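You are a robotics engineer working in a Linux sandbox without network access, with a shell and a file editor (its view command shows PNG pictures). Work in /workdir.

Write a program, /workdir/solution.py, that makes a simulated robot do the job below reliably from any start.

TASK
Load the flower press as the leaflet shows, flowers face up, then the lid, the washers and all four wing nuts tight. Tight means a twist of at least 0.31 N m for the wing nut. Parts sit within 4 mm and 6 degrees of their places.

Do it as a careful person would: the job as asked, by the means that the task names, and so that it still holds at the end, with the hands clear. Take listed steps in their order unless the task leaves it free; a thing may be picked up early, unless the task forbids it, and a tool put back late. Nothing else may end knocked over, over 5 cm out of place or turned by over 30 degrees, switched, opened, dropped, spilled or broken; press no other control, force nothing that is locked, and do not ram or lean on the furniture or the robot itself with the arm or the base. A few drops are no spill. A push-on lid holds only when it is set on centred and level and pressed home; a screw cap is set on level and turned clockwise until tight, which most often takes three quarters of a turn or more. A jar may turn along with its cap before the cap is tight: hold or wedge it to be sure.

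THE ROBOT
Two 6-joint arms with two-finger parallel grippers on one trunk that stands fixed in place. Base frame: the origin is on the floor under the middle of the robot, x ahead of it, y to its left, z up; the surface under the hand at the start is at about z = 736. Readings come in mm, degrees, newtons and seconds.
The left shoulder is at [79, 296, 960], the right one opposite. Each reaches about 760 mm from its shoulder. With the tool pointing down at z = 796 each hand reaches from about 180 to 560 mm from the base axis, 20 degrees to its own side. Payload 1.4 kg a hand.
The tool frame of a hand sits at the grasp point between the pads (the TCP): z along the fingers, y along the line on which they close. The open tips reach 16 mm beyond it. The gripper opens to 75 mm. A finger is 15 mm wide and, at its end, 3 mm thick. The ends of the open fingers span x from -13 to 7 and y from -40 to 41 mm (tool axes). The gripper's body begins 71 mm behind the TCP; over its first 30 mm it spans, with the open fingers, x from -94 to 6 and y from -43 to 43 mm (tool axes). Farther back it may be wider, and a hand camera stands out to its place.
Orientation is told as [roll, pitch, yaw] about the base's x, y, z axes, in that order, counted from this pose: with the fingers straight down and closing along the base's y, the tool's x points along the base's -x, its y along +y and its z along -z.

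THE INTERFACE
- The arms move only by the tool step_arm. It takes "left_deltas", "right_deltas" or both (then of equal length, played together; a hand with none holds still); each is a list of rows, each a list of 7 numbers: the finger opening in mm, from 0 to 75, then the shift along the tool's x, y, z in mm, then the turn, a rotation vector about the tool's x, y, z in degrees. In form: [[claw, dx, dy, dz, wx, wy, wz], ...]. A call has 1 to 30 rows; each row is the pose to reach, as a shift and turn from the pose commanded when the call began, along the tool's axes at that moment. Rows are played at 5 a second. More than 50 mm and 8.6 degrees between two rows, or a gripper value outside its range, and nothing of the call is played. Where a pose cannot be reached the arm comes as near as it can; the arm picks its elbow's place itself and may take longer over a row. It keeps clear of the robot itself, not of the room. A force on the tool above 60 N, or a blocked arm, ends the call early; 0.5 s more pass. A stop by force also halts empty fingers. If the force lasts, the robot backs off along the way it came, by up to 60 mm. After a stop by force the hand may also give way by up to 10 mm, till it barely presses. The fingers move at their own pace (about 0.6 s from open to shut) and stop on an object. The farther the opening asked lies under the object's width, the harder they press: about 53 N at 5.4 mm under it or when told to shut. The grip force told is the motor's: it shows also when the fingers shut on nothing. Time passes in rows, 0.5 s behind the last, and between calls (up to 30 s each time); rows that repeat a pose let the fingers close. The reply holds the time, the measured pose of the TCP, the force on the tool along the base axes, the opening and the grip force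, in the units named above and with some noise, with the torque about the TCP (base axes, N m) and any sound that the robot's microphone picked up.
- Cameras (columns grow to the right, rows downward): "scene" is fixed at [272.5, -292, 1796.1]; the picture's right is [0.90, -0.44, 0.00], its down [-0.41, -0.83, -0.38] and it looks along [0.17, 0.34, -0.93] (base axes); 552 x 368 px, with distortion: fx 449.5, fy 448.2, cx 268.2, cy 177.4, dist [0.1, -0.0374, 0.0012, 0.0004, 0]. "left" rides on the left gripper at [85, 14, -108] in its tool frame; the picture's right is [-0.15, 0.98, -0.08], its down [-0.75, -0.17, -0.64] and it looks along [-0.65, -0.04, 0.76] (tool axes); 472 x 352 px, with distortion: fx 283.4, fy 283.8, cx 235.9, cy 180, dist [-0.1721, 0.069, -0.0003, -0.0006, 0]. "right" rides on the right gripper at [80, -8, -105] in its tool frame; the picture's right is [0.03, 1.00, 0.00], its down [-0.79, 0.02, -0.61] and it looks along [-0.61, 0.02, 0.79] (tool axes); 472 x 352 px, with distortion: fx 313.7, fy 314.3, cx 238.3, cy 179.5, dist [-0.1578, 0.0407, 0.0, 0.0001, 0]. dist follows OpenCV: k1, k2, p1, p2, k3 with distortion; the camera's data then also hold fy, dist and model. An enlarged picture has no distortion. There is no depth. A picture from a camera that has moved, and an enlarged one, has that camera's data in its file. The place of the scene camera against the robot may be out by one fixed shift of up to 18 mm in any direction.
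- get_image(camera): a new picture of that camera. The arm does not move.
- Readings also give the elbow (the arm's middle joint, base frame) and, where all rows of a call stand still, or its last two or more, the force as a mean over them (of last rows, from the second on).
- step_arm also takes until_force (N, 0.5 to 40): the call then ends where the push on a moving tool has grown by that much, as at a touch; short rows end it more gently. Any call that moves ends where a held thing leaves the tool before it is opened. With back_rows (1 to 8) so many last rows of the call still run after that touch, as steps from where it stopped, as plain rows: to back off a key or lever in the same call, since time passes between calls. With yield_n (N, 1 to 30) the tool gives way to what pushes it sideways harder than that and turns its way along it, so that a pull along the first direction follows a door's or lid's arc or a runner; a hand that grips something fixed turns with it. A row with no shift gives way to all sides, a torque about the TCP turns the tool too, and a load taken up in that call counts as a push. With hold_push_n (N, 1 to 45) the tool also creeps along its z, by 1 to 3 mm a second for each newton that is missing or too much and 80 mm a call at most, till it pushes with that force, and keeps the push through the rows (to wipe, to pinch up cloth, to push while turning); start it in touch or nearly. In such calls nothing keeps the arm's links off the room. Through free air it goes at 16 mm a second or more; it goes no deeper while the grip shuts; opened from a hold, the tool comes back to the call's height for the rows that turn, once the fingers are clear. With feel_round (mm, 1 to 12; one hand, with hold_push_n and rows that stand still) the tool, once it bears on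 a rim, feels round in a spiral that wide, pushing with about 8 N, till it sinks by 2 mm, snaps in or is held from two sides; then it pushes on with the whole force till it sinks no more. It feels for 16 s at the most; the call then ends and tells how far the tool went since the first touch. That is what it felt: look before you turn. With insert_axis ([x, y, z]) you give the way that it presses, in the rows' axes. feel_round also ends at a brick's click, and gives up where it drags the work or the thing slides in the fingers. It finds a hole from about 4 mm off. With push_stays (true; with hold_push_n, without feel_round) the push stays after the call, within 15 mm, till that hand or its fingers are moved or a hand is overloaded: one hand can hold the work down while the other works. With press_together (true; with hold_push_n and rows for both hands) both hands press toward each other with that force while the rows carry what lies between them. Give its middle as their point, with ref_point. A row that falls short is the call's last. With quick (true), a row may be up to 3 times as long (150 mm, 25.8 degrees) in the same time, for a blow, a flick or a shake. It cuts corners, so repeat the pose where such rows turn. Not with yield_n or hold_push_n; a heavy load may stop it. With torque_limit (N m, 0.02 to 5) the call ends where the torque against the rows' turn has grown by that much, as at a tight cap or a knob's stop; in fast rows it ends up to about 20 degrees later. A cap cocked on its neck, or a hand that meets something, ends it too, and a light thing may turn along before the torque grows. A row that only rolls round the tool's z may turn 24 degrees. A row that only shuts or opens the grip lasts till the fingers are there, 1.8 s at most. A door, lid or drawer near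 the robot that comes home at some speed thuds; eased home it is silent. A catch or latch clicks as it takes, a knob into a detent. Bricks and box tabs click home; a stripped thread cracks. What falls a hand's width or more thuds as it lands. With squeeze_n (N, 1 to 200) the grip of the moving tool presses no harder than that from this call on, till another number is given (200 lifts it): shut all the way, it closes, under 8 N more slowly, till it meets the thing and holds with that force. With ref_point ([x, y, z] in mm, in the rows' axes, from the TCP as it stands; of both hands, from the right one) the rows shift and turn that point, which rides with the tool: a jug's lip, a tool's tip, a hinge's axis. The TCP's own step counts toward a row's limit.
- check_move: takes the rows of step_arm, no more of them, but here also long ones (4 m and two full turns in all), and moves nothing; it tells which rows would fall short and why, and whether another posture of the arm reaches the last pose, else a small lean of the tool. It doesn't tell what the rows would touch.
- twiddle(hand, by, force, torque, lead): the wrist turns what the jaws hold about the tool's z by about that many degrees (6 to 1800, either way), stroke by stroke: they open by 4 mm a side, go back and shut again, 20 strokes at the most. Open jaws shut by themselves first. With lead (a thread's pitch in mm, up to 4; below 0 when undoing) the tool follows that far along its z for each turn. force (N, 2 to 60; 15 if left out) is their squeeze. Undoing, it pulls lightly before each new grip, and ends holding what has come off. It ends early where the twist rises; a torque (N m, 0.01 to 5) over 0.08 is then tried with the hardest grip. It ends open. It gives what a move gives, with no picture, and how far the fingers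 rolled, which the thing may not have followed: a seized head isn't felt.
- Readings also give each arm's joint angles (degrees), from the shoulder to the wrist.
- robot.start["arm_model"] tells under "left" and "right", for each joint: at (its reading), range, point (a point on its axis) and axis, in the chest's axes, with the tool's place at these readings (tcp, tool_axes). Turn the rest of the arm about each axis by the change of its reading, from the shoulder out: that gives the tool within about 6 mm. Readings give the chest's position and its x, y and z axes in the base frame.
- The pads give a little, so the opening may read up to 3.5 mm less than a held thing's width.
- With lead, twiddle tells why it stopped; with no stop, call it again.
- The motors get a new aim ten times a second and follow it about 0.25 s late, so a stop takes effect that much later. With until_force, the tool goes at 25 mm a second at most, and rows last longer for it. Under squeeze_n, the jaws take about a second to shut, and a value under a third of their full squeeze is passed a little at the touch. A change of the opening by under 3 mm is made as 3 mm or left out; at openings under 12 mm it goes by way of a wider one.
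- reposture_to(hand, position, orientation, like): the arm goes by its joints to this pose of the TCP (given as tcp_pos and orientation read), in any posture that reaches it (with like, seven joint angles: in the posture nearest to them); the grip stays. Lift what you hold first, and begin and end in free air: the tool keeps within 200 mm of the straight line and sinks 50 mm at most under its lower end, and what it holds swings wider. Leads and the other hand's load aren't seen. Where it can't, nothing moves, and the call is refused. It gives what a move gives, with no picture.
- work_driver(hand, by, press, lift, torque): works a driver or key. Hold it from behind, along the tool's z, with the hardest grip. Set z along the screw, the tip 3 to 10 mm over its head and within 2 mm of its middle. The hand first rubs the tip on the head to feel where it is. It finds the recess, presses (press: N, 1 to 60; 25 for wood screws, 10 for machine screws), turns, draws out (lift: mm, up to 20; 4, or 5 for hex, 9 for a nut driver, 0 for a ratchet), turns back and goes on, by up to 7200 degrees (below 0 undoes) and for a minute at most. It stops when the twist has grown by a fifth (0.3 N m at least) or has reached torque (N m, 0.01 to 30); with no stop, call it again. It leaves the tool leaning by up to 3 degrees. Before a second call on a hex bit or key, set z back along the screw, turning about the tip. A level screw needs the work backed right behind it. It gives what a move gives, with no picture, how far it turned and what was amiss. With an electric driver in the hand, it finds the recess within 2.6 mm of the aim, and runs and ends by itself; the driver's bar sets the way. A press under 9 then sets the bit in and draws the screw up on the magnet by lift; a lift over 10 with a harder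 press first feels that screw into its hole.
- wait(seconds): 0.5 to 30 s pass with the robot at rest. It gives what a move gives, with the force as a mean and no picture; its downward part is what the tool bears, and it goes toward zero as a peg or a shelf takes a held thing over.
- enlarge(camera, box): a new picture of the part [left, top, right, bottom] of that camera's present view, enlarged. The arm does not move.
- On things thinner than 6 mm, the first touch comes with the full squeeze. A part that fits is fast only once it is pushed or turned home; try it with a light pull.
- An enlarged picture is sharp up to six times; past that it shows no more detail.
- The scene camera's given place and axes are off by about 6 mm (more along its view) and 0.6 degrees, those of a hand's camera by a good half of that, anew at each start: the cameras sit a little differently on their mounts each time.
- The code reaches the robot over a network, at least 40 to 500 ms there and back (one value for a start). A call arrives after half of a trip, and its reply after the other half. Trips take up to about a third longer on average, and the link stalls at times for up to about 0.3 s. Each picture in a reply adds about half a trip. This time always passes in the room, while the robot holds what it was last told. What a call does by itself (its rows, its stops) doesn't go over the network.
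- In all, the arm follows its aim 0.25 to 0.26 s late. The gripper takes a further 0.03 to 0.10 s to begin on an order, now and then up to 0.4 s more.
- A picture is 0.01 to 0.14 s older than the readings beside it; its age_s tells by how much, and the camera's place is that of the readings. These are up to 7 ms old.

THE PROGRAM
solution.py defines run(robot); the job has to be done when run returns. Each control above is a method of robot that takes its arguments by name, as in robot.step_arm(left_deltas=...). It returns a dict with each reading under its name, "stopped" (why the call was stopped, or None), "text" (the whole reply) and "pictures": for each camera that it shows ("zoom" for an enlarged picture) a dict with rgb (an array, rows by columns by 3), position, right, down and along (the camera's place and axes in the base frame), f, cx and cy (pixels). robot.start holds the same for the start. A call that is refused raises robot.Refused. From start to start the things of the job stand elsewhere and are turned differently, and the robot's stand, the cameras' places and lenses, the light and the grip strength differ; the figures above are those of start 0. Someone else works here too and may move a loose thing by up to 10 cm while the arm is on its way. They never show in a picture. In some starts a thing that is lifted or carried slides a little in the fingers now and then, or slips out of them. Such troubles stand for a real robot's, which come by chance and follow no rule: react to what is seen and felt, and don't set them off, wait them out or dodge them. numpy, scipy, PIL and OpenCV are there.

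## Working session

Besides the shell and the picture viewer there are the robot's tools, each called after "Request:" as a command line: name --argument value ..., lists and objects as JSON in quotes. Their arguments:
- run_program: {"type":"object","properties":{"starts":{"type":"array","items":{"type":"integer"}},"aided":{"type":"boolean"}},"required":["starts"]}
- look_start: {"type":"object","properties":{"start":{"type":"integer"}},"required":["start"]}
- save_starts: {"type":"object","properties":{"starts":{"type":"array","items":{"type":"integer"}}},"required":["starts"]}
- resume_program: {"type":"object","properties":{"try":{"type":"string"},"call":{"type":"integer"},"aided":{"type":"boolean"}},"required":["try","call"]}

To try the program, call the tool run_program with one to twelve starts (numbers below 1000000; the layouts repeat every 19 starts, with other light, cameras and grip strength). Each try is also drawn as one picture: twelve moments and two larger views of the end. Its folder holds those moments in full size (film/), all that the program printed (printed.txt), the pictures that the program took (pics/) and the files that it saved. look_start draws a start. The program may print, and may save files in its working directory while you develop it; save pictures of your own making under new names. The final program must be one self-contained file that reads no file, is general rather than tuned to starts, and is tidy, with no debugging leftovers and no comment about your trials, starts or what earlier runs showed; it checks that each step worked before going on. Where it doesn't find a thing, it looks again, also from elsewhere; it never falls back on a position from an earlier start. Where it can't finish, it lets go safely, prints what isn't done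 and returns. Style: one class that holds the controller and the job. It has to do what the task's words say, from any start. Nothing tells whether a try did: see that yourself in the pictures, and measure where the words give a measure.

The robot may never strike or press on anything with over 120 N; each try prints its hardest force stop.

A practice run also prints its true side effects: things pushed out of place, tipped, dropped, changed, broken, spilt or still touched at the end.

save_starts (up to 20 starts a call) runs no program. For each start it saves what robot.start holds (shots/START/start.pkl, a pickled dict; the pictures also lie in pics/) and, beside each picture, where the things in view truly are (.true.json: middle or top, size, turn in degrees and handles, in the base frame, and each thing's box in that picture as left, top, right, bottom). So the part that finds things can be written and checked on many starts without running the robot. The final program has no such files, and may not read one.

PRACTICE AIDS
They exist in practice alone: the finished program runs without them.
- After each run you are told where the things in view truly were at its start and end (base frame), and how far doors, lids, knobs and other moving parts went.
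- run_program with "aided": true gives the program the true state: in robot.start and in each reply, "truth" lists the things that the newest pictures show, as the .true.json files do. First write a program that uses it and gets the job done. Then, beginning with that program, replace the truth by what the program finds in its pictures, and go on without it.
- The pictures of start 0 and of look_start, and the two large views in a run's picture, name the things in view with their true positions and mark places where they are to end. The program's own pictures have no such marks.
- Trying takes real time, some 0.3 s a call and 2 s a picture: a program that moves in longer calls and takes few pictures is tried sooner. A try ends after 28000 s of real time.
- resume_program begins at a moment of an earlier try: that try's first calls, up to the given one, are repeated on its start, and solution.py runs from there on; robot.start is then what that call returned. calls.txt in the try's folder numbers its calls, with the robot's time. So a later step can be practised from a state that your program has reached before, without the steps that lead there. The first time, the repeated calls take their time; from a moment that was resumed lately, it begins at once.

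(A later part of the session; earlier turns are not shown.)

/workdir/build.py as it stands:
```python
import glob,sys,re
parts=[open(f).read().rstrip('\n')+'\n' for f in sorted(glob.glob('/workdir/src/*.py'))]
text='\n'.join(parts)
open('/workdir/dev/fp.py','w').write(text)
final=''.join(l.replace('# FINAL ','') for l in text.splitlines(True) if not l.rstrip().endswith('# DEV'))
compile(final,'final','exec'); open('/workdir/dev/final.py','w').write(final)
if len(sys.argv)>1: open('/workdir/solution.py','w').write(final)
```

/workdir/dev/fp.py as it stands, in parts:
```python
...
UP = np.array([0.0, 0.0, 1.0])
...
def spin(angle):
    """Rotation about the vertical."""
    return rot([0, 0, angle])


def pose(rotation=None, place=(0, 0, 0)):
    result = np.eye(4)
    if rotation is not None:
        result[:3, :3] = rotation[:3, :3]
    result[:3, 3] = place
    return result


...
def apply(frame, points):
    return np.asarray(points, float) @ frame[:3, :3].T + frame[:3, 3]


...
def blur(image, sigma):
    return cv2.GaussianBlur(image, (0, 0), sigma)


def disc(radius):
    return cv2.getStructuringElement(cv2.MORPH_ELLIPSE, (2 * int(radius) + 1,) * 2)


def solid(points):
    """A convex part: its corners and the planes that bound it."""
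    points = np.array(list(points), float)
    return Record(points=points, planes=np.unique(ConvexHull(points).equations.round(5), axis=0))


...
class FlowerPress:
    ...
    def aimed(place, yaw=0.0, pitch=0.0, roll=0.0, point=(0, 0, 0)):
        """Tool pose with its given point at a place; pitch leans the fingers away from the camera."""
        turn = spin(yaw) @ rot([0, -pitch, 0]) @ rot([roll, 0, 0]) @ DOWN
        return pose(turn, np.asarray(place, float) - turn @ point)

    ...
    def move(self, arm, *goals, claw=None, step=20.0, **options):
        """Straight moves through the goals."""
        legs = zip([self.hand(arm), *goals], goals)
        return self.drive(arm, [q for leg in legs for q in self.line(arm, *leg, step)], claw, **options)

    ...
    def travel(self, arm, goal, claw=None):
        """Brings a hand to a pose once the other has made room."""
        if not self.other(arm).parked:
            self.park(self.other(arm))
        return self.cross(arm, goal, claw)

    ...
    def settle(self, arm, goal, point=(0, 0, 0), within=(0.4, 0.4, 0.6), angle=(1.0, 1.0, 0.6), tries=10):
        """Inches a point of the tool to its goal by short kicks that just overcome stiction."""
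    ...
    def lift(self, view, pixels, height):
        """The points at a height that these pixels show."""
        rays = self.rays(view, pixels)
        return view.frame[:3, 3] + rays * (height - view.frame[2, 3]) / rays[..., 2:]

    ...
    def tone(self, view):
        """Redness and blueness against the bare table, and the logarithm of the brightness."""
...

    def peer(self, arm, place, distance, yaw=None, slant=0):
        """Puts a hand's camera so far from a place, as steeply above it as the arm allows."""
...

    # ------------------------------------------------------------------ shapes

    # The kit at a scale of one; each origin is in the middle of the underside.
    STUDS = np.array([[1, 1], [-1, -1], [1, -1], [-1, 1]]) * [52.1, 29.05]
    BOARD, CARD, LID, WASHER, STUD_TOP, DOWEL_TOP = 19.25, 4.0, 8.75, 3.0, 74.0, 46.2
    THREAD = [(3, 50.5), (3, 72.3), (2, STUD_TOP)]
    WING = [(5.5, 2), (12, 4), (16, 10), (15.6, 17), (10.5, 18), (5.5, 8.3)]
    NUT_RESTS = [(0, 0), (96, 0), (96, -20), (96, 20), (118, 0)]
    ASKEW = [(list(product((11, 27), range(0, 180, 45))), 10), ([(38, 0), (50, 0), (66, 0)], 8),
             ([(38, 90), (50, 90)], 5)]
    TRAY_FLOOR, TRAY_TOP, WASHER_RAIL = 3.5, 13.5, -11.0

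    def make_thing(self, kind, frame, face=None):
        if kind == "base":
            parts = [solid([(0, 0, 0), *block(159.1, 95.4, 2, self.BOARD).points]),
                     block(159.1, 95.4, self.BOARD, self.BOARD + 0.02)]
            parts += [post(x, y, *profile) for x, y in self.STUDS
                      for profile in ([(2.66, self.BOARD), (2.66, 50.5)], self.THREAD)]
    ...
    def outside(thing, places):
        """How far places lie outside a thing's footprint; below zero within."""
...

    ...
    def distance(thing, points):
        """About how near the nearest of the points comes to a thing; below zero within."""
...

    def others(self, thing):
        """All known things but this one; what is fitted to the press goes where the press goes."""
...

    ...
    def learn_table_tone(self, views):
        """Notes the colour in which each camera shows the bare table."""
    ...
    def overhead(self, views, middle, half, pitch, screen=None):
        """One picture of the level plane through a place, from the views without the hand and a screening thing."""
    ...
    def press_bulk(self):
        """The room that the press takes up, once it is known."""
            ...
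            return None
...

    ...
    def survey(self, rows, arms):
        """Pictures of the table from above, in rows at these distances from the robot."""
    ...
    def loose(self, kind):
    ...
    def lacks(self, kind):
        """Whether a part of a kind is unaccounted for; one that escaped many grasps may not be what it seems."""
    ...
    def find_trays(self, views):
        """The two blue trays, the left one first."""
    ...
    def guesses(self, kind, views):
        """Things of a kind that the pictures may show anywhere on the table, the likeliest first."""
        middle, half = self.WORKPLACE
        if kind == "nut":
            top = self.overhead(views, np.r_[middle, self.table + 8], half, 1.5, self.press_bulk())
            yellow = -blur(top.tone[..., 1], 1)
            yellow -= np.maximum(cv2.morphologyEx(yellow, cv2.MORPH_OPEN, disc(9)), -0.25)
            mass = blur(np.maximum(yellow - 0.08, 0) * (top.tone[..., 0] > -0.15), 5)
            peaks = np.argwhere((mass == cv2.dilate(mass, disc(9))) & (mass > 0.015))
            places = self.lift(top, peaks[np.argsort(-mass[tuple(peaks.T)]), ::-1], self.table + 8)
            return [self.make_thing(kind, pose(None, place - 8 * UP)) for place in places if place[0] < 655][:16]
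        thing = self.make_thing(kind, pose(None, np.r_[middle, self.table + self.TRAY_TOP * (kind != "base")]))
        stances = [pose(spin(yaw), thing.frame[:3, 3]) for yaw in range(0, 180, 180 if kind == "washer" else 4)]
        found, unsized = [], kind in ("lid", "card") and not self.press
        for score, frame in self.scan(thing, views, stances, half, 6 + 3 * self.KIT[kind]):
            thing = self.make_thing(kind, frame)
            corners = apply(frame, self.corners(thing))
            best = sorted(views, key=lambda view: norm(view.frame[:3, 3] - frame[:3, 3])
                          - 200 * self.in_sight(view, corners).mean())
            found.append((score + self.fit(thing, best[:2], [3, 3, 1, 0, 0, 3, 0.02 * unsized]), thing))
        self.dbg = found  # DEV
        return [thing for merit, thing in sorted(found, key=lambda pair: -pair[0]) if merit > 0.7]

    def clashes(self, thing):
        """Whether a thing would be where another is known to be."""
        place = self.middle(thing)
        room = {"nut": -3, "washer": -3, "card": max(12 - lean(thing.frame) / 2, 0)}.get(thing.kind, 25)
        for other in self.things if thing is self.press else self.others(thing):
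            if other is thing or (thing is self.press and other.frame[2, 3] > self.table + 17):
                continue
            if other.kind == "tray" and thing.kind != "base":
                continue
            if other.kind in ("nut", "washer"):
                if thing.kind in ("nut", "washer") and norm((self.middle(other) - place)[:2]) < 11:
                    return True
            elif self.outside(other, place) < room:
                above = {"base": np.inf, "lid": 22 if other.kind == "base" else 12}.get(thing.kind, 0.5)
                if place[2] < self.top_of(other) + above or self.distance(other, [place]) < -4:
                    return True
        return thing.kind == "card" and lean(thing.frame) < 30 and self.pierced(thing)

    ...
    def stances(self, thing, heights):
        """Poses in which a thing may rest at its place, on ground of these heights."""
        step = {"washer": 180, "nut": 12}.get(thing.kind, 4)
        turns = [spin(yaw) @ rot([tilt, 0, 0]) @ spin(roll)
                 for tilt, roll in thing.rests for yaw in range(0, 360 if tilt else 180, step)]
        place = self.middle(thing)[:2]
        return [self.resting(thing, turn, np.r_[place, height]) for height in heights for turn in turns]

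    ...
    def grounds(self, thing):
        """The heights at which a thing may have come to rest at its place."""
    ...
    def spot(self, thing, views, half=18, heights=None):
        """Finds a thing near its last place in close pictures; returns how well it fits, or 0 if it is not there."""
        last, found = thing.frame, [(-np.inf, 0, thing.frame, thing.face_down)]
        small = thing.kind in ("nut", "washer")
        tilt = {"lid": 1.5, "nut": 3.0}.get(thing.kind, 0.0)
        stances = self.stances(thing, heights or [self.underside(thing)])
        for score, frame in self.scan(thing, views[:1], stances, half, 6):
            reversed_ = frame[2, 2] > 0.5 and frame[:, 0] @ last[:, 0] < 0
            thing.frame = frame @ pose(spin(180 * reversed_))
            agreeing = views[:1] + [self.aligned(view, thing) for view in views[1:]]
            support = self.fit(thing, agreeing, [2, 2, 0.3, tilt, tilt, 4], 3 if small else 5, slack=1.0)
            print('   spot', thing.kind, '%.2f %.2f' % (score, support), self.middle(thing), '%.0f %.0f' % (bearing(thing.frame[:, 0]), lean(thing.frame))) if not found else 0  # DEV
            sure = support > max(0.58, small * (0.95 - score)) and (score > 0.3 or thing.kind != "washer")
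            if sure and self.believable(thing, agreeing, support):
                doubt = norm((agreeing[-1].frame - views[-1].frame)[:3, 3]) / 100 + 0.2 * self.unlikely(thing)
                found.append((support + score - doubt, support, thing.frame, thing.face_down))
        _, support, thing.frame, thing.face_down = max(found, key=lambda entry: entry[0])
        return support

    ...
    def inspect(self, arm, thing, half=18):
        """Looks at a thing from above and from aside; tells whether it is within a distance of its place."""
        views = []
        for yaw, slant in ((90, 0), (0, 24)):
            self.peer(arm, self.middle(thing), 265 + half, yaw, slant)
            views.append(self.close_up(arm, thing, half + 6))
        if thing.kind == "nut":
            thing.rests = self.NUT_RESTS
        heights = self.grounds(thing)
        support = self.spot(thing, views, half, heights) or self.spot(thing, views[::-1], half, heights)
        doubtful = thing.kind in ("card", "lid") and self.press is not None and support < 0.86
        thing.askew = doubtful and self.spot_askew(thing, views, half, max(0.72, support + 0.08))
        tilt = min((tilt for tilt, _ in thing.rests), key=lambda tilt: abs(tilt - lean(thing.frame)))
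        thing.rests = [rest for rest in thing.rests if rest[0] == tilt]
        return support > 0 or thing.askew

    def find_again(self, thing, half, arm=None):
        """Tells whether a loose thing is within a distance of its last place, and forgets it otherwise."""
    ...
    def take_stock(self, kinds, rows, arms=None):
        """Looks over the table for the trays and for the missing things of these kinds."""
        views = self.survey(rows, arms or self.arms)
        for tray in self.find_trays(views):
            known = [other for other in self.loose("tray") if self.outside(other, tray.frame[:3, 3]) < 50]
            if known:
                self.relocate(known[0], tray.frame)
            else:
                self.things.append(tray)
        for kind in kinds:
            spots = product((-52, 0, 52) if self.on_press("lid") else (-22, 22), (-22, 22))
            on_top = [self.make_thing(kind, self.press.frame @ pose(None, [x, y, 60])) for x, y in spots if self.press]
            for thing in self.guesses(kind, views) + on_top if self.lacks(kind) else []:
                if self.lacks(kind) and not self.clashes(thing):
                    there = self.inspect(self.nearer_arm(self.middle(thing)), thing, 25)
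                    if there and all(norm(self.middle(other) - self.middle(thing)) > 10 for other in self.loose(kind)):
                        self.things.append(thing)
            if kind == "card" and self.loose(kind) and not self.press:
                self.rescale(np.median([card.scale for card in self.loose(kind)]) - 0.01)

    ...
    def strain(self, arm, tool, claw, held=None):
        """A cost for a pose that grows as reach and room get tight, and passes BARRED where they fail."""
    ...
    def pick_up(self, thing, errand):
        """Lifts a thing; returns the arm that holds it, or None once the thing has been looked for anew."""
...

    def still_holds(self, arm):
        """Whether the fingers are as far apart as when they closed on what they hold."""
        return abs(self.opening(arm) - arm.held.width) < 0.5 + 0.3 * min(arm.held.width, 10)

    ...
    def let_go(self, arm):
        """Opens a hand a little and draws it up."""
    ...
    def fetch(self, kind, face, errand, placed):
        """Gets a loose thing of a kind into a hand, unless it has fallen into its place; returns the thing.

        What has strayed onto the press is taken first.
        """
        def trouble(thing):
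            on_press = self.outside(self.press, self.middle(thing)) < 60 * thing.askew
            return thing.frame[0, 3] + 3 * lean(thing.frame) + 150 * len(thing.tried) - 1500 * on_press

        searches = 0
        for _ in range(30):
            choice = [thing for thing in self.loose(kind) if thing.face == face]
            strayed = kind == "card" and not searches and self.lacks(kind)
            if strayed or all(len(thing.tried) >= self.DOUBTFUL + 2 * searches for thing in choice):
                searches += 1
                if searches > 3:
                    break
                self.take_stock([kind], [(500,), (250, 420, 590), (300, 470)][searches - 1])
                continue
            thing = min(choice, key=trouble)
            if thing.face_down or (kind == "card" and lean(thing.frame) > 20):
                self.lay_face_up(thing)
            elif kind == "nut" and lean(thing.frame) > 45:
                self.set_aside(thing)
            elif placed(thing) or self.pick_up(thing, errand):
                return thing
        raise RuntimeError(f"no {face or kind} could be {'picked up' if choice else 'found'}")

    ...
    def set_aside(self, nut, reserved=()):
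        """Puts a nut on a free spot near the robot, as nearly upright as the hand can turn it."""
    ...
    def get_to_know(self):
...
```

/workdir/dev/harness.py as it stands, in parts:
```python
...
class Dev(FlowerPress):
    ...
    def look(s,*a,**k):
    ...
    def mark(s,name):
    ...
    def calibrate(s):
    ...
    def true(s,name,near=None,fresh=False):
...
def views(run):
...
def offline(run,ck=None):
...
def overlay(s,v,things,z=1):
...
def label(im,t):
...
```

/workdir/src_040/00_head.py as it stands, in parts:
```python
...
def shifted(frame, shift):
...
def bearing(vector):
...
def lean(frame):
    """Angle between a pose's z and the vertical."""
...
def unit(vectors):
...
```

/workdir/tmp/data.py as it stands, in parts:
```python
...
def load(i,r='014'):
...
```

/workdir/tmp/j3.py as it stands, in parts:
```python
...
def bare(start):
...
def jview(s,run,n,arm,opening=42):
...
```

```bash
cd /workdir && cat dev/ed.py && cat > tmp/w1.py <<'E'
import sys; sys.path.insert(0,'/workdir/tmp')
from j3 import *
def numbers(run): return sorted(int(os.path.basename(p).split('_')[0]) for p in glob.glob(f'/workdir/runs/{run}/pics/*zoom.json'))
def setup(start,run,table,scale,press,yaw):
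    s=bare(start); ns=numbers(run); s.table=table; s.scale=scale; s.n=0
    fs={}
    def view(n,opening=75):
        j=json.load(open(f'/workdir/runs/{run}/pics/{n:03d}_zoom.json'))
        arm=min(s.arms,key=lambda a:abs(j['f']-fs[a.name]))
        return jview(s,run,n,arm,opening)
    F=sorted({round(json.load(open(f'/workdir/runs/{run}/pics/{n:03d}_zoom.json'))['f'],1) for n in ns})[:2]
    for a,f in zip(sorted(s.arms,key=lambda a:s.lenses[a.name]['f']),F): fs[a.name]=f
    vs=[v for v in map(view,ns[:70]) if v.f<max(F)+1]
    s.lenses.pop('scene',None); s.learn_table_tone(vs)
    s.press=s.make_thing('base',pose(spin(yaw),[*press,table])); s.things=[s.press]
    lid=s.make_thing('lid',np.eye(4)); lid.seat=pose(None,[0,0,47.25*scale]); s.fitted=[lid]
    s.press.parts=[solid(apply(pose(None,[0,0,47.25]),p.points)) for p in lid.parts]+s.press.parts
    return s,ns,view
if __name__=='__main__':
    s,ns,view=setup(115,'041_start115',745,0.94,(348,-24),52); print(s.table_tone)
    ims=[]
    for a,b in ((774,796),(1018,1040),(1122,1188),(1262,1306)):
        vs=[view(n) for n in ns if a<=n<=b]
        middle,half=s.WORKPLACE
        top=s.overhead(vs,np.r_[middle,s.table+12],half,1.5,s.press_bulk())
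        blue=blur(top.tone[...,1]-top.tone[...,0],0.7)
        odd=np.abs(blue-ndimage.median_filter(blue,17))
        odd2=np.maximum(cv2.morphologyEx(blue,cv2.MORPH_BLACKHAT,disc(7)),cv2.morphologyEx(blue,cv2.MORPH_TOPHAT,disc(7)))
        print(blue.shape)
        ims.append(np.hstack([np.clip(blue*150+50,0,255)[40:380,40:440],np.clip(odd*500,0,255)[40:380,40:440],np.clip(odd2*500,0,255)[40:380,40:440]]))
    cv2.imwrite('/workdir/tmp/s.png',np.vstack(ims[:3]).astype(np.uint8))
E
python3 tmp/w1.py
```

```text
import os; os.chdir('/workdir')
def sub(f,a,b):
    import glob
    f=glob.glob(f'src/{f}*.py')[0] if not f.endswith('.py') else f
    t=open(f).read(); assert a in t,(f,a); open(f,'w').write(t.replace(a,b))
def method(f,name,text):
    "replace method by text"
    import glob,re
    f=glob.glob(f'src/{f}*.py')[0]; t=open(f).read()
    m=re.search(r'(    @\w+\n)*    def %s\('%name,t); e=re.search(r'\n\n    (def|@|# --)',t[m.end():])
    open(f,'w').write(t[:m.start()]+(text.strip('\n')+'\n\n' if text else '')+(t[m.end()+e.start()+2:] if e else ''))
{'right': array([ 0.06, -0.12,  5.25], dtype=float32), 'left': array([ 0.04, -0.13,  5.19], dtype=float32)}
(426, 720)
(426, 720)
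(426, 720)
(426, 720)
```

View /workdir/tmp/s.png

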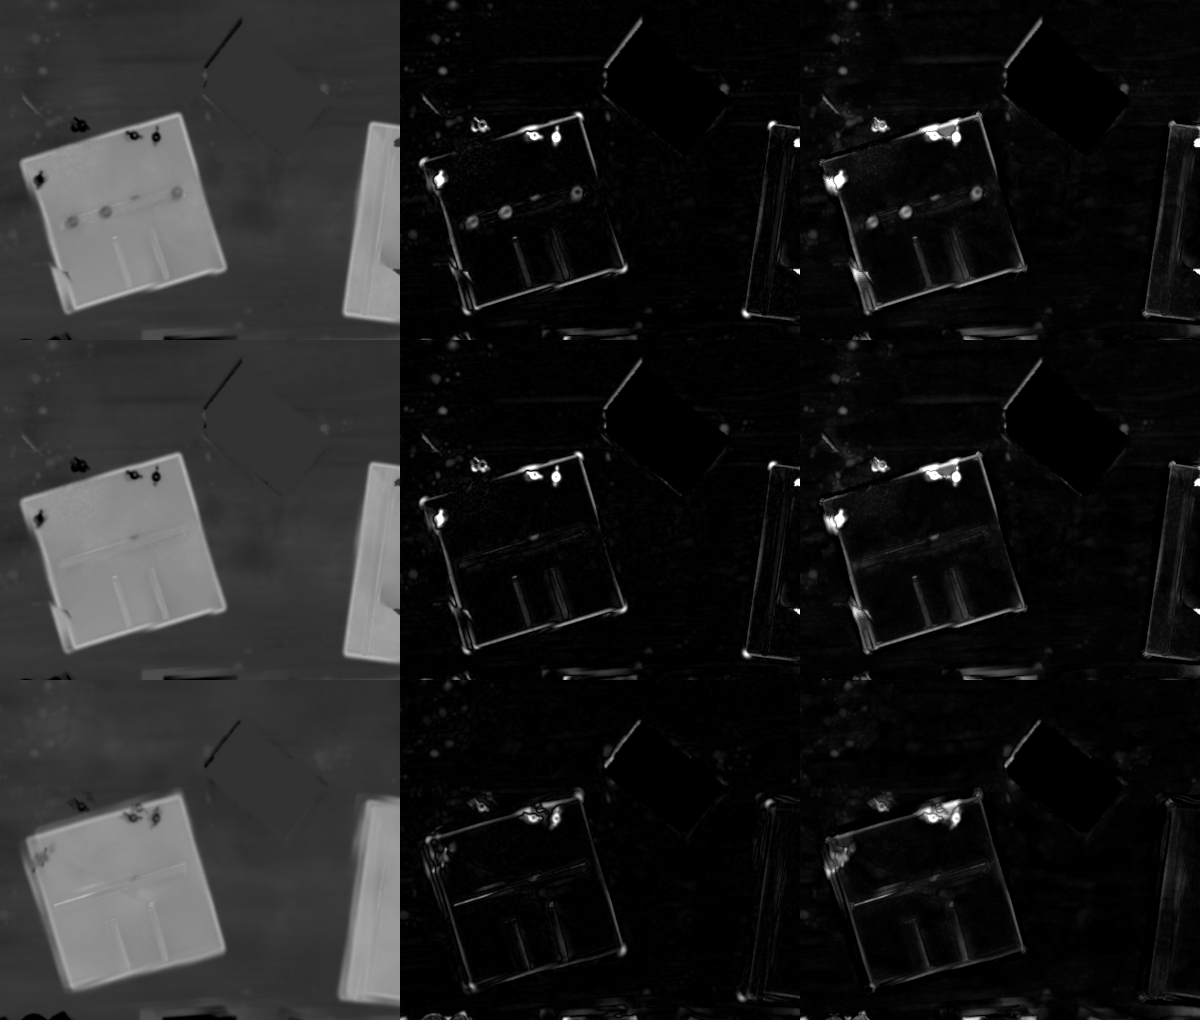

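```bash
cd /workdir && python3 - <<'E'
import sys; sys.path.insert(0,'/workdir/dev'); from ed import *
sub('35','''    NUT_RESTS = [(0, 0), (96, 0), (96, -20), (96, 20), (118, 0)]
''','''    NUT_RESTS = [(0, 0), (96, 0), (96, -20), (96, 20), (118, 0)]
    ON_RIM = [(40, 0), (56, 0), (72, 0), (89, 0)]
''')
sub('55','''            peaks = np.argwhere((mass == cv2.dilate(mass, disc(9))) & (mass > 0.015))
            places = self.lift(top, peaks[np.argsort(-mass[tuple(peaks.T)]), ::-1], self.table + 8)
            return [self.make_thing(kind, pose(None, place - 8 * UP)) for place in places if place[0] < 655][:16]
''','''            return [nut for nut in self.at_peaks(kind, top, mass - 0.015) if nut.frame[0, 3] < 655][:16]
''')
sub('55','''    def clashes(self, thing):
''','''    def specks(self, views):
        """Washers wherever a speck in their tray is less blue; from above, that is all of one that is on its rim."""
        top = self.overhead(views, self.parts_tray.frame[:3, 3] + 12 * UP, 190, 1.5)
        blue = blur(top.tone[..., 1] - top.tone[..., 0], 0.7)
        found = self.at_peaks("washer", top, blur(cv2.morphologyEx(blue, cv2.MORPH_BLACKHAT, disc(7)), 2) - 0.05)
        return [washer for washer in found if self.outside(self.parts_tray, self.middle(washer)) < -8][:10]

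    def at_peaks(self, kind, top, merit):
        """Things of a kind where a map of an overhead picture has peaks above zero, the highest first."""
        peaks = np.argwhere((merit == cv2.dilate(merit, disc(9))) & (merit > 0))
        places = self.lift(top, peaks[np.argsort(-merit[tuple(peaks.T)]), ::-1], self.table + 8)
        return [self.make_thing(kind, pose(None, place - 8 * UP)) for place in places]

    def clashes(self, thing):
''')
sub('55','''        step = {"washer": 180, "nut": 12}.get(thing.kind, 4)
''','''        step = {"washer": 12 if thing.rests[0][0] else 180, "nut": 12}.get(thing.kind, 4)
''')
sub('55','''            for thing in self.guesses(kind, views) + on_top if self.lacks(kind) else []:
''','''            on_rim = self.specks(views) if kind == "washer" else []
            for thing in self.guesses(kind, views) + on_rim + on_top if self.lacks(kind) else []:
''')
E
python3 build.py; cat > tmp/w2.py <<'E'
import sys; sys.path.insert(0,'/workdir/tmp')
from w1 import *
s,ns,view=setup(115,'041_start115',745,0.94,(348,-24),52)
for a,b in ((774,796),(1018,1040),(1122,1188),(1262,1306)):
    vs=[view(n) for n in ns if a<=n<=b]
    s.parts_tray=s.find_trays(vs)[-1]
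    print([tuple(w.frame[:2,3].round().astype(int).tolist()) for w in s.specks(vs)])
E
python3 tmp/w2.py; ls cache; sed -n '/def route/,/def make_room/p' src/70_arrange.py | head -40
```

```text
[(469, -361), (405, -186), (403, -222), (517, -264), (534, -312), (492, -157), (610, -321), (598, -337), (658, -316), (496, -219)]
[(467, -362), (401, -222), (404, -186), (607, -321), (659, -317), (496, -219), (598, -91), (377, -156), (614, -183), (538, -338)]
[(406, -223), (404, -187), (467, -358), (484, -371), (496, -218), (517, -292), (443, -370), (536, -343)]
[(409, -193), (393, -216), (456, -345), (409, -229), (468, -366), (496, -220), (558, -247), (526, -349), (615, -166), (523, -316)]
-16_672_1462.pkl
118_-401_1691.pkl
146_-389_1702.pkl
151_276_1819.pkl
160_72_1829.pkl
164_486_1663.pkl
173_815_1406.pkl
182_538_1632.pkl
193_605_1594.pkl
196_-495_1697.pkl
197_472_1636.pkl
198_220_1810.pkl
211_-332_1620.pkl
214_111_1825.pkl
225_573_1641.pkl
231_194_1846.pkl
238_169_1749.pkl
252_554_1645.pkl
262_-550_1639.pkl
265_-576_1647.pkl
265_314_1780.pkl
269_-465_1705.pkl
271_244_1800.pkl
272_-292_1796.pkl
291_653_1578.pkl
293_-8_1829.pkl
305_615_1585.pkl
314_-791_1467.pkl
318_-502_1699.pkl
326_-519_1699.pkl
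326_-596_1426.pkl
331_-873_1249.pkl
341_623_1616.pkl
359_742_1529.pkl
387_-694_1597.pkl
407_-756_1090.pkl
5_-746_1097.pkl
66_-436_1616.pkl
75_232_2116.pkl
81_843_1764.pkl
8_694_1347.pkl
93_746_1982.pkl
99_-493_1605.pkl
    def route(self, thing, goal):
        """Poses by which a thing slides to a goal, as clear of the other large things as may be."""
        fixed = [other for other in self.others(thing) if other.kind in ("tray", "base", "lid", "card")
                 and self.outside(thing, self.middle(other)) > 0]
        whole, routes = gap(goal, thing.frame), []
        for share, aside, turn in product((0.3, 0.6, 0.9), range(-90, 91, 15), (0, 0.3, 0.7)):
            via = nudged(thing.frame, whole * np.repeat([share, turn], 3) + [0, aside, 0, 0, 0, 0])
            poses = [nudged(start, gap(end, start) * k / 8)
                     for start, end in ((thing.frame, via), (via, goal)) for k in range(1, 9)]
            prints = np.array([self.footprint(thing, frame) for frame in poses])
            room = np.min([np.full(16, 25)] + [self.outside(other, prints).min(1) for other in fixed], axis=0)
            routes.append((np.exp(-room / 6).sum() + abs(aside) / 100, poses))
        return min(routes, key=lambda pair: pair[0])[1]

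    def clear_way(self, thing, goal):
        """Takes away the nuts that a thing would meet as it slides to a goal."""
        def in_way(nut):
            room = [self.outside(ghost, self.middle(nut)) for ghost in (thing, *swept[1:])]
            cramped = room[-1] < 45 + lean(nut.frame) / 2 and None not in nut.tried
            return room[0] > 0 and (min(room[1:]) < 32 or cramped)

        swept = [self.ghost(thing, frame) for frame in self.route(thing, goal)]
        for _ in range(10):
            known = self.loose("nut")
            for nut in sorted(filter(in_way, known), key=lambda nut: len(nut.tried))[:1]:
                self.set_aside(nut, swept)
                if len(self.loose("nut")) < len(known):
                    self.take_stock(["nut"], [np.clip(nut.frame[0, 3], 300, 520)])

    def slide(self, thing, goal):
        """Slides a thing toward a goal for as far as one grasp allows; the lid's knob is held up a little."""
        def reached(arm, grip):
            return [*(self.solve(arm, frame @ inverse(grip))[1] > 3 for frame in route), False].index(False)

        route = self.route(thing, goal)
        grasp = self.choose_grasp(thing, lambda arm, _, grip: len(route) - reached(arm, grip))
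        thing.tried.append(grasp and grasp.hold)
        if grasp and self.seize(thing, grasp):
            arm, rise = grasp.arm, 2.5 * (thing is self.press and len(self.on_press("lid")))
            steps = route[:max(1, reached(arm, thing.grip))]
```

```bash
cd /workdir && python3 - <<'E'
import sys; sys.path.insert(0,'/workdir/dev'); from ed import *
sub('55','''        tilt = {"lid": 1.5, "nut": 3.0}.get(thing.kind, 0.0)
''','''        tilt = {"lid": 1.5, "nut": 3.0}.get(thing.kind, 6.0 * (thing.rests == self.ON_RIM))
''')
sub('55','''        if thing.kind == "nut":
            thing.rests = self.NUT_RESTS
        heights = self.grounds(thing)
        support = self.spot(thing, views, half, heights) or self.spot(thing, views[::-1], half, heights)
''','''        thing.rests, heights = self.NUT_RESTS if thing.kind == "nut" else [(0, 0)], self.grounds(thing)
        support = self.spot(thing, views, half, heights) or self.spot(thing, views[::-1], half, heights)
        if thing.kind == "washer" and not support:
            thing.rests = self.ON_RIM
            support = self.spot(thing, views[::-1], half, [min(heights)])
''')
sub('60','''    def still_holds(self, arm):
''','''    def tip_over(self, washer):
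        """Strokes down across the top of a washer that stands or leans on its rim, so that it falls flat."""
        def room(way):
            lane = self.middle(washer) + np.outer((5, 10, 15), way)
            return min(self.distance(other, lane) for other in self.others(washer))

        def cost(choice):
            return lean(choice[1]) / 10 + sum(self.strain(choice[0], shifted(choice[1], reach * way), 0, washer)
                                              for reach in (-12, 16))

        corners, normal = apply(washer.frame, self.corners(washer)), unit(washer.frame[:3, 2] * [1, 1, 0])
        top, way = corners[corners[:, 2].argmax()], max((normal, -normal), key=room)
        tools = [self.aimed(top, bearing(way) + yaw, pitch, point=(min(pitch, 6), 0, 16))
                 for yaw, pitch in product((-90, 90), (0, 25))]
        arm, tool = min(product(self.arms, tools), key=cost)
        washer.tried.append("stroke")
        stroke = [shifted(tool, reach * way + (height - len(washer.tried) % 4) * UP)
                  for reach, height in ((-12, 20), (-12, 3), (-2, -2), (16, -5), (16, 20))]
        print('tip', way, '%.0f %.1f' % (lean(washer.frame), cost((arm, tool))))  # DEV
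        if cost((arm, tool)) < self.BARRED and self.travel(arm, stroke[0], 0):
            self.move(arm, *stroke[1:], step=4)
        if self.find_again(washer, 35) and lean(washer.frame) < 25:
            washer.tried = []

    def still_holds(self, arm):
''')
sub('60','''                self.set_aside(thing)
            elif placed''','''                self.set_aside(thing)
            elif kind == "washer" and lean(thing.frame) > 25:
                self.tip_over(thing)
            elif placed''')
E
grep -n -A4 '^def lean' src/00_head.py; grep -n -A8 'def aimed' src/*.py; python3 build.py
cat > solution.py <<'E'
import sys; sys.path.insert(0,'/workdir/dev')
from harness import *
def run(robot):
    sys.stdout=open('log.txt','w',buffering=1); Dev.budget=2400; Dev.between=1600; d=Dev(robot)
    try:
        d.calibrate(); d.get_to_know(); d.take_stock(['washer'],(500,),[d.right]); d.mark('stock')
        rng=np.random.default_rng(int(abs(d.scene_pose[0,3])))
        def truth(p):
            d.peer(d.right,p,290,90,0); d.look(d.right); t=d.true('washer',p,True)[0]; print('  TRUE',t['centre'],t['yaw'],t['tilt'],d.n); return t
        for k,w in enumerate(list(d.loose('washer'))):
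            arm=d.pick_up(w,lambda a,*_:5*(a is d.left))
            if not arm: continue
            off=rng.uniform(4.6,8)*(-1)**(k+1)
            tool=shifted(w.taken_at,d.parts_tray.frame[:3,0]*off+UP*rng.uniform(0,3)); print('DROP',off)
            d.travel(arm,shifted(tool,15*UP)); d.move(arm,tool,step=4); d.settle(arm,tool,within=0.7,angle=2,tries=3); d.let_go(arm)
            t=truth(d.middle(w))
            ok=d.find_again(w,25,arm); print('  SEEN',ok,d.middle(w),lean(w.frame),d.n)
        d.mark('dropped')
        d.survey((500,),[d.right])
        for w in list(d.loose('washer')):
            for _ in range(3):
                if lean(w.frame)>25:
                    d.tip_over(w); print('  SEEN',d.middle(w),lean(w.frame),d.n); truth(d.middle(w))
        d.mark('tipped')
    except Exception: traceback.print_exc(file=sys.stdout); d.mark('fail')
E
```

```text
70:def lean(frame):
71-    """Angle between a pose's z and the vertical."""
72-    return float(np.degrees(np.arccos(np.clip(frame[2, 2], -1, 1))))
73-
74-
src/10_arm.py:126:    def aimed(place, yaw=0.0, pitch=0.0, roll=0.0, point=(0, 0, 0)):
src/10_arm.py-127-        """Tool pose with its given point at a place; pitch leans the fingers away from the camera."""
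src/10_arm.py-128-        turn = spin(yaw) @ rot([0, -pitch, 0]) @ rot([roll, 0, 0]) @ DOWN
src/10_arm.py-129-        return pose(turn, np.asarray(place, float) - turn @ point)
```

```bash
cd /workdir && python3 - <<'E'
import sys; sys.path.insert(0,'/workdir/dev'); from ed import *
sub('60','''            return lean(choice[1]) / 10 + sum(self.strain(choice[0], shifted(choice[1], reach * way), 0, washer)
                                              for reach in (-12, 16))
''','''            strains = [self.strain(choice[0], shifted(choice[1], reach * way), 0, washer) for reach in (-12, 16)]
            return sum(strains) - lean(choice[1]) / 10
''')
E
python3 build.py
```

```text
(no output)
```

Request:
run_program --starts '[0,5,7,10]' --aided true

```text
start 0: the program ran to its end; ended at 351 s after 224 calls; force stops 0; side effects: none; picture: runs/049_start0/film.png
truly, at the start (base frame, mm): flower press base middle [547.0, 99.0, 772.0], turned 51.0 degrees; spacer card middle [609.0, 291.0, 751.0], turned -102.0 degrees; daisy blotter middle [679.0, 271.0, 751.0], turned 69.0 degrees; spacer card middle [457.0, 327.0, 751.0], turned 71.0 degrees; pansy blotter middle [636.0, 433.0, 751.0], turned -86.0 degrees; spacer card middle [560.0, 447.0, 751.0], turned 87.0 degrees; fern blotter middle [717.0, 417.0, 751.0], turned 83.0 degrees; spacer card middle [535.0, 310.0, 751.0], turned -102.0 degrees; flower press lid middle [602.0, -122.0, 767.0], turned -94.0 degrees; thick washer middle [534.0, -56.0, 752.0], turned -92.0 degrees; thick washer middle [532.0, -107.0, 752.0], turned 79.0 degrees; thick washer middle [529.0, -166.0, 752.0], turned -96.0 degrees; thick washer middle [525.0, -224.0, 752.0], turned -68.0 degrees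; wing nut middle [404.0, -6.0, 742.0], turned 14.0 degrees; wing nut middle [448.0, -288.0, 742.0], turned 86.0 degrees; wing nut middle [386.0, -202.0, 741.0], turned -60.0 degrees
truly, at the end (base frame, mm): flower press base middle [547.0, 99.0, 772.0], turned 51.0 degrees; spacer card middle [609.0, 291.0, 751.0], turned -102.0 degrees; daisy blotter middle [679.0, 271.0, 751.0], turned 69.0 degrees; spacer card middle [457.0, 327.0, 751.0], turned 71.0 degrees; pansy blotter middle [636.0, 433.0, 751.0], turned -86.0 degrees; spacer card middle [560.0, 447.0, 751.0], turned 87.0 degrees; fern blotter middle [717.0, 417.0, 751.0], turned 83.0 degrees; spacer card middle [535.0, 310.0, 751.0], turned -102.0 degrees; flower press lid middle [602.0, -115.0, 767.0], turned -85.0 degrees; thick washer middle [523.0, -58.0, 752.0], turned -86.0 degrees; thick washer middle [475.0, -78.0, 741.0], turned 68.0 degrees; thick washer middle [550.0, -168.0, 741.0], turned -89.0 degrees; thick washer middle [538.0, -227.0, 752.0], turned -60.0 degrees; wing nut middle [404.0, -6.0, 742.0], turned 14.0 degrees; wing nut middle [448.0, -290.0, 742.0], turned 85.0 degrees; wing nut middle [386.0, -202.0, 741.0], turned -60.0 degrees

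start 5: the program ran to its end; ended at 383 s after 248 calls; force stops 0; side effects: none; picture: runs/049_start5/film.png
truly, at the start (base frame, mm): flower press base middle [514.0, 19.0, 778.0], turned -158.0 degrees; spacer card middle [510.0, 232.0, 760.0], turned -86.0 degrees; daisy blotter middle [664.0, 246.0, 760.0], turned 96.0 degrees; spacer card middle [570.0, 378.0, 760.0], turned 89.0 degrees; pansy blotter middle [491.0, 372.0, 760.0], turned -84.0 degrees; spacer card middle [593.0, 242.0, 760.0], turned 98.0 degrees; fern blotter middle [438.0, 223.0, 760.0], turned 84.0 degrees; spacer card middle [645.0, 394.0, 760.0], turned 100.0 degrees; flower press lid middle [640.0, -186.0, 773.0], turned 98.0 degrees; thick washer middle [547.0, -109.0, 759.0], turned -75.0 degrees; thick washer middle [558.0, -158.0, 759.0], turned -81.0 degrees; thick washer middle [567.0, -214.0, 759.0], turned 101.0 degrees; thick washer middle [574.0, -264.0, 759.0], turned 84.0 degrees; wing nut middle [454.0, 87.0, 752.0], turned -82.0 degrees; wing nut middle [478.0, -201.0, 756.0], turned 68.0 degrees; wing nut middle [406.0, -181.0, 752.0], turned 177.0 degrees
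truly, at the end (base frame, mm): flower press base middle [514.0, 19.0, 778.0], turned -158.0 degrees; spacer card middle [510.0, 232.0, 760.0], turned -86.0 degrees; daisy blotter middle [664.0, 246.0, 760.0], turned 96.0 degrees; spacer card middle [570.0, 378.0, 760.0], turned 89.0 degrees; pansy blotter middle [491.0, 372.0, 760.0], turned -84.0 degrees; spacer card middle [593.0, 242.0, 760.0], turned 98.0 degrees; fern blotter middle [438.0, 223.0, 760.0], turned 84.0 degrees; spacer card middle [645.0, 394.0, 760.0], turned 100.0 degrees; flower press lid middle [646.0, -182.0, 773.0], turned 99.0 degrees; thick washer middle [567.0, -110.0, 749.0], turned -73.0 degrees; thick washer middle [548.0, -159.0, 749.0], turned -81.0 degrees; thick washer middle [561.0, -214.0, 749.0], turned 100.0 degrees; thick washer middle [582.0, -262.0, 759.0], turned 84.0 degrees; wing nut middle [454.0, 87.0, 752.0], turned -82.0 degrees; wing nut middle [484.0, -199.0, 756.0], turned 69.0 degrees; wing nut middle [406.0, -181.0, 752.0], turned 177.0 degrees

start 7: the program ran to its end; ended at 338 s after 222 calls; force stops 0; side effects: none; picture: runs/049_start7/film.png
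truly, at the start (base frame, mm): flower press base middle [550.0, -29.0, 772.0], turned -172.0 degrees; spacer card middle [544.0, 323.0, 750.0], turned 92.0 degrees; daisy blotter middle [627.0, 328.0, 750.0], turned -92.0 degrees; spacer card middle [624.0, 175.0, 750.0], turned 102.0 degrees; pansy blotter middle [388.0, 174.0, 750.0], turned 96.0 degrees; spacer card middle [471.0, 320.0, 750.0], turned 98.0 degrees; fern blotter middle [549.0, 174.0, 750.0], turned -75.0 degrees; spacer card middle [469.0, 178.0, 750.0], turned 105.0 degrees; flower press lid middle [625.0, -170.0, 764.0], turned 116.0 degrees; thick washer middle [533.0, -156.0, 749.0], turned -67.0 degrees; thick washer middle [553.0, -212.0, 749.0], turned -73.0 degrees; thick washer middle [570.0, -269.0, 749.0], turned 97.0 degrees; thick washer middle [586.0, -319.0, 749.0], turned -79.0 degrees; wing nut middle [367.0, -112.0, 743.0], turned -9.0 degrees; wing nut middle [352.0, -293.0, 743.0], turned 158.0 degrees; wing nut middle [462.0, -236.0, 747.0], turned 49.0 degrees
truly, at the end (base frame, mm): flower press base middle [550.0, -29.0, 772.0], turned -172.0 degrees; spacer card middle [544.0, 323.0, 750.0], turned 92.0 degrees; daisy blotter middle [627.0, 328.0, 750.0], turned -92.0 degrees; spacer card middle [624.0, 175.0, 750.0], turned 102.0 degrees; pansy blotter middle [388.0, 174.0, 750.0], turned 96.0 degrees; spacer card middle [471.0, 320.0, 750.0], turned 98.0 degrees; fern blotter middle [549.0, 174.0, 750.0], turned -75.0 degrees; spacer card middle [469.0, 178.0, 750.0], turned 105.0 degrees; flower press lid middle [622.0, -170.0, 764.0], turned 116.0 degrees; thick washer middle [518.0, -158.0, 739.0], turned -65.0 degrees; thick washer middle [564.0, -209.0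, 739.0], turned -73.0 degrees; thick washer middle [563.0, -270.0, 749.0], turned 97.0 degrees; thick washer middle [597.0, -315.0, 739.0], turned -90.0 degrees; wing nut middle [367.0, -112.0, 743.0], turned -9.0 degrees; wing nut middle [352.0, -293.0, 743.0], turned 158.0 degrees; wing nut middle [459.0, -236.0, 747.0], turned 49.0 degrees

start 10: the program ran to its end; ended at 409 s after 204 calls; force stops 0; side effects: none; picture: runs/049_start10/film.png
truly, at the start (base frame, mm): flower press base middle [528.0, 14.0, 778.0], turned 104.0 degrees; spacer card middle [615.0, 334.0, 757.0], turned -89.0 degrees; daisy blotter middle [675.0, 176.0, 757.0], turned 75.0 degrees; spacer card middle [446.0, 204.0, 757.0], turned -107.0 degrees; pansy blotter middle [599.0, 193.0, 757.0], turned 81.0 degrees; spacer card middle [540.0, 346.0, 757.0], turned -98.0 degrees; fern blotter middle [694.0, 329.0, 757.0], turned 104.0 degrees; spacer card middle [523.0, 197.0, 757.0], turned 88.0 degrees; flower press lid middle [606.0, -173.0, 774.0], turned -52.0 degrees; thick washer middle [552.0, -204.0, 757.0], turned -80.0 degrees; thick washer middle [562.0, -260.0, 757.0], turned -80.0 degrees; wing nut middle [457.0, -170.0, 754.0], turned 93.0 degrees; wing nut middle [482.0, -242.0, 751.0], turned -167.0 degrees; wing nut middle [413.0, -314.0, 748.0], turned 78.0 degrees; wing nut middle [494.0, -320.0, 754.0], turned -58.0 degrees; wing nut tray middle [569.0, -230.0, 749.0], turned -80.0 degrees
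truly, at the end (base frame, mm): flower press base middle [528.0, 14.0, 778.0], turned 104.0 degrees; spacer card middle [615.0, 334.0, 757.0], turned -89.0 degrees; daisy blotter middle [675.0, 176.0, 757.0], turned 75.0 degrees; spacer card middle [446.0, 204.0, 757.0], turned -107.0 degrees; pansy blotter middle [599.0, 193.0, 757.0], turned 81.0 degrees; spacer card middle [540.0, 346.0, 757.0], turned -98.0 degrees; fern blotter middle [694.0, 329.0, 757.0], turned 104.0 degrees; flower press lid middle [606.0, -173.0, 774.0], turned -52.0 degrees; wing nut middle [457.0, -171.0, 754.0], turned 94.0 degrees; wing nut middle [482.0, -243.0, 751.0], turned -166.0 degrees; wing nut middle [413.0, -314.0, 748.0], turned 78.0 degrees; wing nut middle [494.0, -321.0, 754.0], turned -57.0 degrees; leaflet middle [868.0, 27.0, 874.0], turned -91.0 degrees; wing nut tray middle [569.0, -231.0, 749.0], turned -80.0 degrees; yellow t-shirt middle [858.0, -375.0, 775.0], its own corners (two of the hem, then the upper outer ends) [[762.0, -408.0, 745.0], [854.0, -410.0, 743.0], [928.0, -445.0, 745.0], [822.0, -280.0, 742.0]], the middle of its top edge [952.0, -332.0, 752.0], 23% lying open; blotter tray middle [569.0, 268.0, 748.0], turned -96.0 degrees
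```

```bash
cd /workdir; for r in $(ls -dt runs/* | head -4); do echo $r; grep -E 'DROP|TRUE|SEEN|^tip|CK|Error|Trace' $r/log.txt; done
```

```text
runs/049_start5
CK stock 116 t=195 real=199
DROP -5.672883427921937
  TRUE [550.0, -160.0, 749.0] -82.0 0 141
  SEEN True [ 557.22 -159.87  748.54] 0.0 145
DROP 7.345672233173808
  TRUE [583.0, -264.0, 759.0] 84.0 0 169
  SEEN True [ 590.74 -262.69  758.57] 0.0 173
DROP -7.350826626028221
  TRUE [564.0, -215.0, 749.0] 100.0 0 206
  SEEN True [ 573.38 -215.86  748.5 ] 0.0 210
DROP 4.735918239246848
  TRUE [567.0, -110.0, 749.0] -73.0 0 232
  SEEN True [ 574.8  -109.99  748.57] 0.0 236
CK dropped 237 t=370 real=472
CK tipped 248 t=383 real=485
runs/049_start0
CK stock 114 t=191 real=195
DROP -6.076071669197925
  TRUE [514.0, -109.0, 741.0] 65.0 0 135
  SEEN True [ 515.78 -106.63  741.16] 0.0 139
DROP 6.821997821278548
  TRUE [551.0, -165.0, 741.0] -91.0 0 172
  SEEN True [ 553.3  -162.48  741.18] 0.0 176
DROP -5.416909187997553
  TRUE [523.0, -58.0, 752.0] -86.0 0 201
  SEEN True [523.76 -56.11 741.3 ] 0.0 205
CK dropped 213 t=336 real=455
CK tipped 224 t=351 real=470
runs/049_start10
CK stock 112 t=230 real=217
DROP 6.075985189759148
  TRUE [566.0, -260.0, 754.0] -79.0 65 138
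  SEEN False [ 557.21 -251.76  767.28] 0.3007049155647826 142
DROP -7.70092688524365
  TRUE [565.0, -323.0, 753.0] -80.0 46 163
  SEEN True [ 559.09 -315.42  755.99] 47.800281459907964 167
CK dropped 170 t=338 real=375
tip [-0.98 -0.21  0.  ] 48 -11.7
  SEEN [ 553.36 -317.03  749.38] 0.0 186
  TRUE [560.0, -324.0, 747.0] -80.0 0 188
tip [1.   0.05 0.  ] 39 1147.8
  SEEN [761.33 -10.58 753.19] 75.92293219202939 192
  TRUE [553.0, -205.0, 757.0] -80.0 0 193
tip [1.   0.06 0.  ] 76 1171.9
  SEEN [770.12 -45.2  752.39] 56.12770744187759 197
  TRUE [553.0, -205.0, 757.0] -80.0 0 198
tip [ 1.   -0.01  0.  ] 56 1158.3
  SEEN [762.64 -13.67 753.27] 72.97858203488126 202
  TRUE [553.0, -205.0, 757.0] -80.0 0 203
CK tipped 204 t=409 real=441
runs/049_start7
CK stock 114 t=186 real=189
DROP -7.598943087801332
  TRUE [525.0, -157.0, 744.0] -68.0 37 137
  SEEN True [ 528.26 -166.97  740.27] 0.0 141
DROP 7.072388979354317
  TRUE [564.0, -209.0, 739.0] -73.0 0 172
  SEEN True [ 564.92 -219.52  740.24] 0.0 176
DROP -4.979651690195729
  TRUE [563.0, -270.0, 749.0] 97.0 0 196
  SEEN True [ 564.34 -279.28  750.18] 0.0 200
CK dropped 211 t=325 real=382
CK tipped 222 t=338 real=395
```

```bash
cd /workdir && cat > tmp/w3.py <<'E'
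import sys; sys.path.insert(0,'/workdir/dev')
from harness import *
cases=[('049_start10',112,142),('049_start10',112,167),('049_start7',114,141),('049_start10',112,186),('049_start10',112,192),('049_start10',112,197),('049_start5',116,145),('049_start5',116,210),('049_start0',114,205)]
ims=[]
for run,ck,n in cases:
    s=offline(run,ck); V=views(run); ks=[k for k in V if k<=n][-2:]; vs=[V[k] for k in ks]
    s.things=[t for t in s.things if t.kind!='washer']
    v=vs[0]; p=s.lift(v,np.array(v.rgb.shape[1::-1])/2,s.table+14)
    out=[]; ths=[]
    for rests,order in (([(0,0)],1),(s.ON_RIM,1),(s.ON_RIM,-1)):
        w=s.make_thing('washer',pose(None,p)); w.rests=rests; H=s.grounds(w); t=time.time()
        sup=s.spot(w,vs[::order],25,H if len(rests)==1 else [min(H)])
        out.append('%.2f %s %.0f (%.1fs)'%(sup,(s.middle(w)-UP*s.table).round(1),lean(w.frame),time.time()-t)); ths.append(w)
    print(run,n,*out,sep=' | ')
    ims+=[label(cv2.resize(overlay(s,vs[0],[ths[1]]),(266,200)),str(n)),cv2.resize(overlay(s,vs[1],[ths[2]]),(266,200))]
while len(ims)%6: ims.append(ims[0]*0)
cv2.imwrite('/workdir/tmp/s.png',np.vstack([np.hstack(ims[i:i+6]) for i in range(0,len(ims),6)]))
E
python3 tmp/w3.py
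```

```text
049_start10 | 142 | 0.00 [ 558.1 -252.7   15.5] 0 (0.2s) | 0.66 [ 559.2 -252.6   12.4] 89 (0.7s) | 0.00 [ 558.1 -252.7   15.5] 0 (0.6s)
049_start10 | 167 | 0.00 [ 556.5 -317.8   15.5] 0 (0.2s) | 0.80 [ 557.8 -315.8    9.8] 47 (0.7s) | 0.79 [ 559.1 -315.7   11.5] 48 (0.7s)
049_start7 | 141 | 0.64 [ 528.3 -167.     5. ] 0 (0.3s) | 0.83 [ 527.9 -167.3   10.2] 39 (0.7s) | 0.82 [ 528.  -165.7   10.2] 38 (0.7s)
049_start10 | 186 | 0.79 [ 553.4 -317.     4.9] 0 (0.2s) | 0.71 [ 581.5 -345.4   12.5] 87 (0.6s) | 0.68 [ 554.6 -316.9   10.2] 23 (0.7s)
049_start10 | 192 | 0.00 [750.9 -27.9  15.5] 0 (0.1s) | 0.68 [762.1 -51.2   8.7] 76 (0.6s) | 0.76 [756.5 -31.4   7.8] 64 (0.6s)
049_start10 | 197 | 0.00 [753.3 -10.9  15.5] 0 (0.0s) | 0.81 [759.4   4.6   7.9] 58 (0.6s) | 0.87 [758.8 -30.    7.9] 58 (0.6s)
049_start5 | 145 | 0.84 [ 557.2 -160.1    4.8] 0 (0.2s) | 0.65 [ 561.4 -153.6   12.1] 89 (0.6s) | 0.65 [ 555.9 -159.3   11.3] 45 (0.7s)
049_start5 | 210 | 0.84 [ 573.3 -215.9    4.8] 0 (0.2s) | 0.73 [ 573.  -215.5    9.8] 26 (0.6s) | 0.64 [ 571.2 -214.4   11.4] 43 (0.6s)
049_start0 | 205 | 0.76 [523.7 -55.9   5.1] 0 (0.3s) | 0.66 [530.4 -73.4  12.7] 84 (0.6s) | 0.62 [528.1 -52.   12.4] 96 (0.6s)
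```

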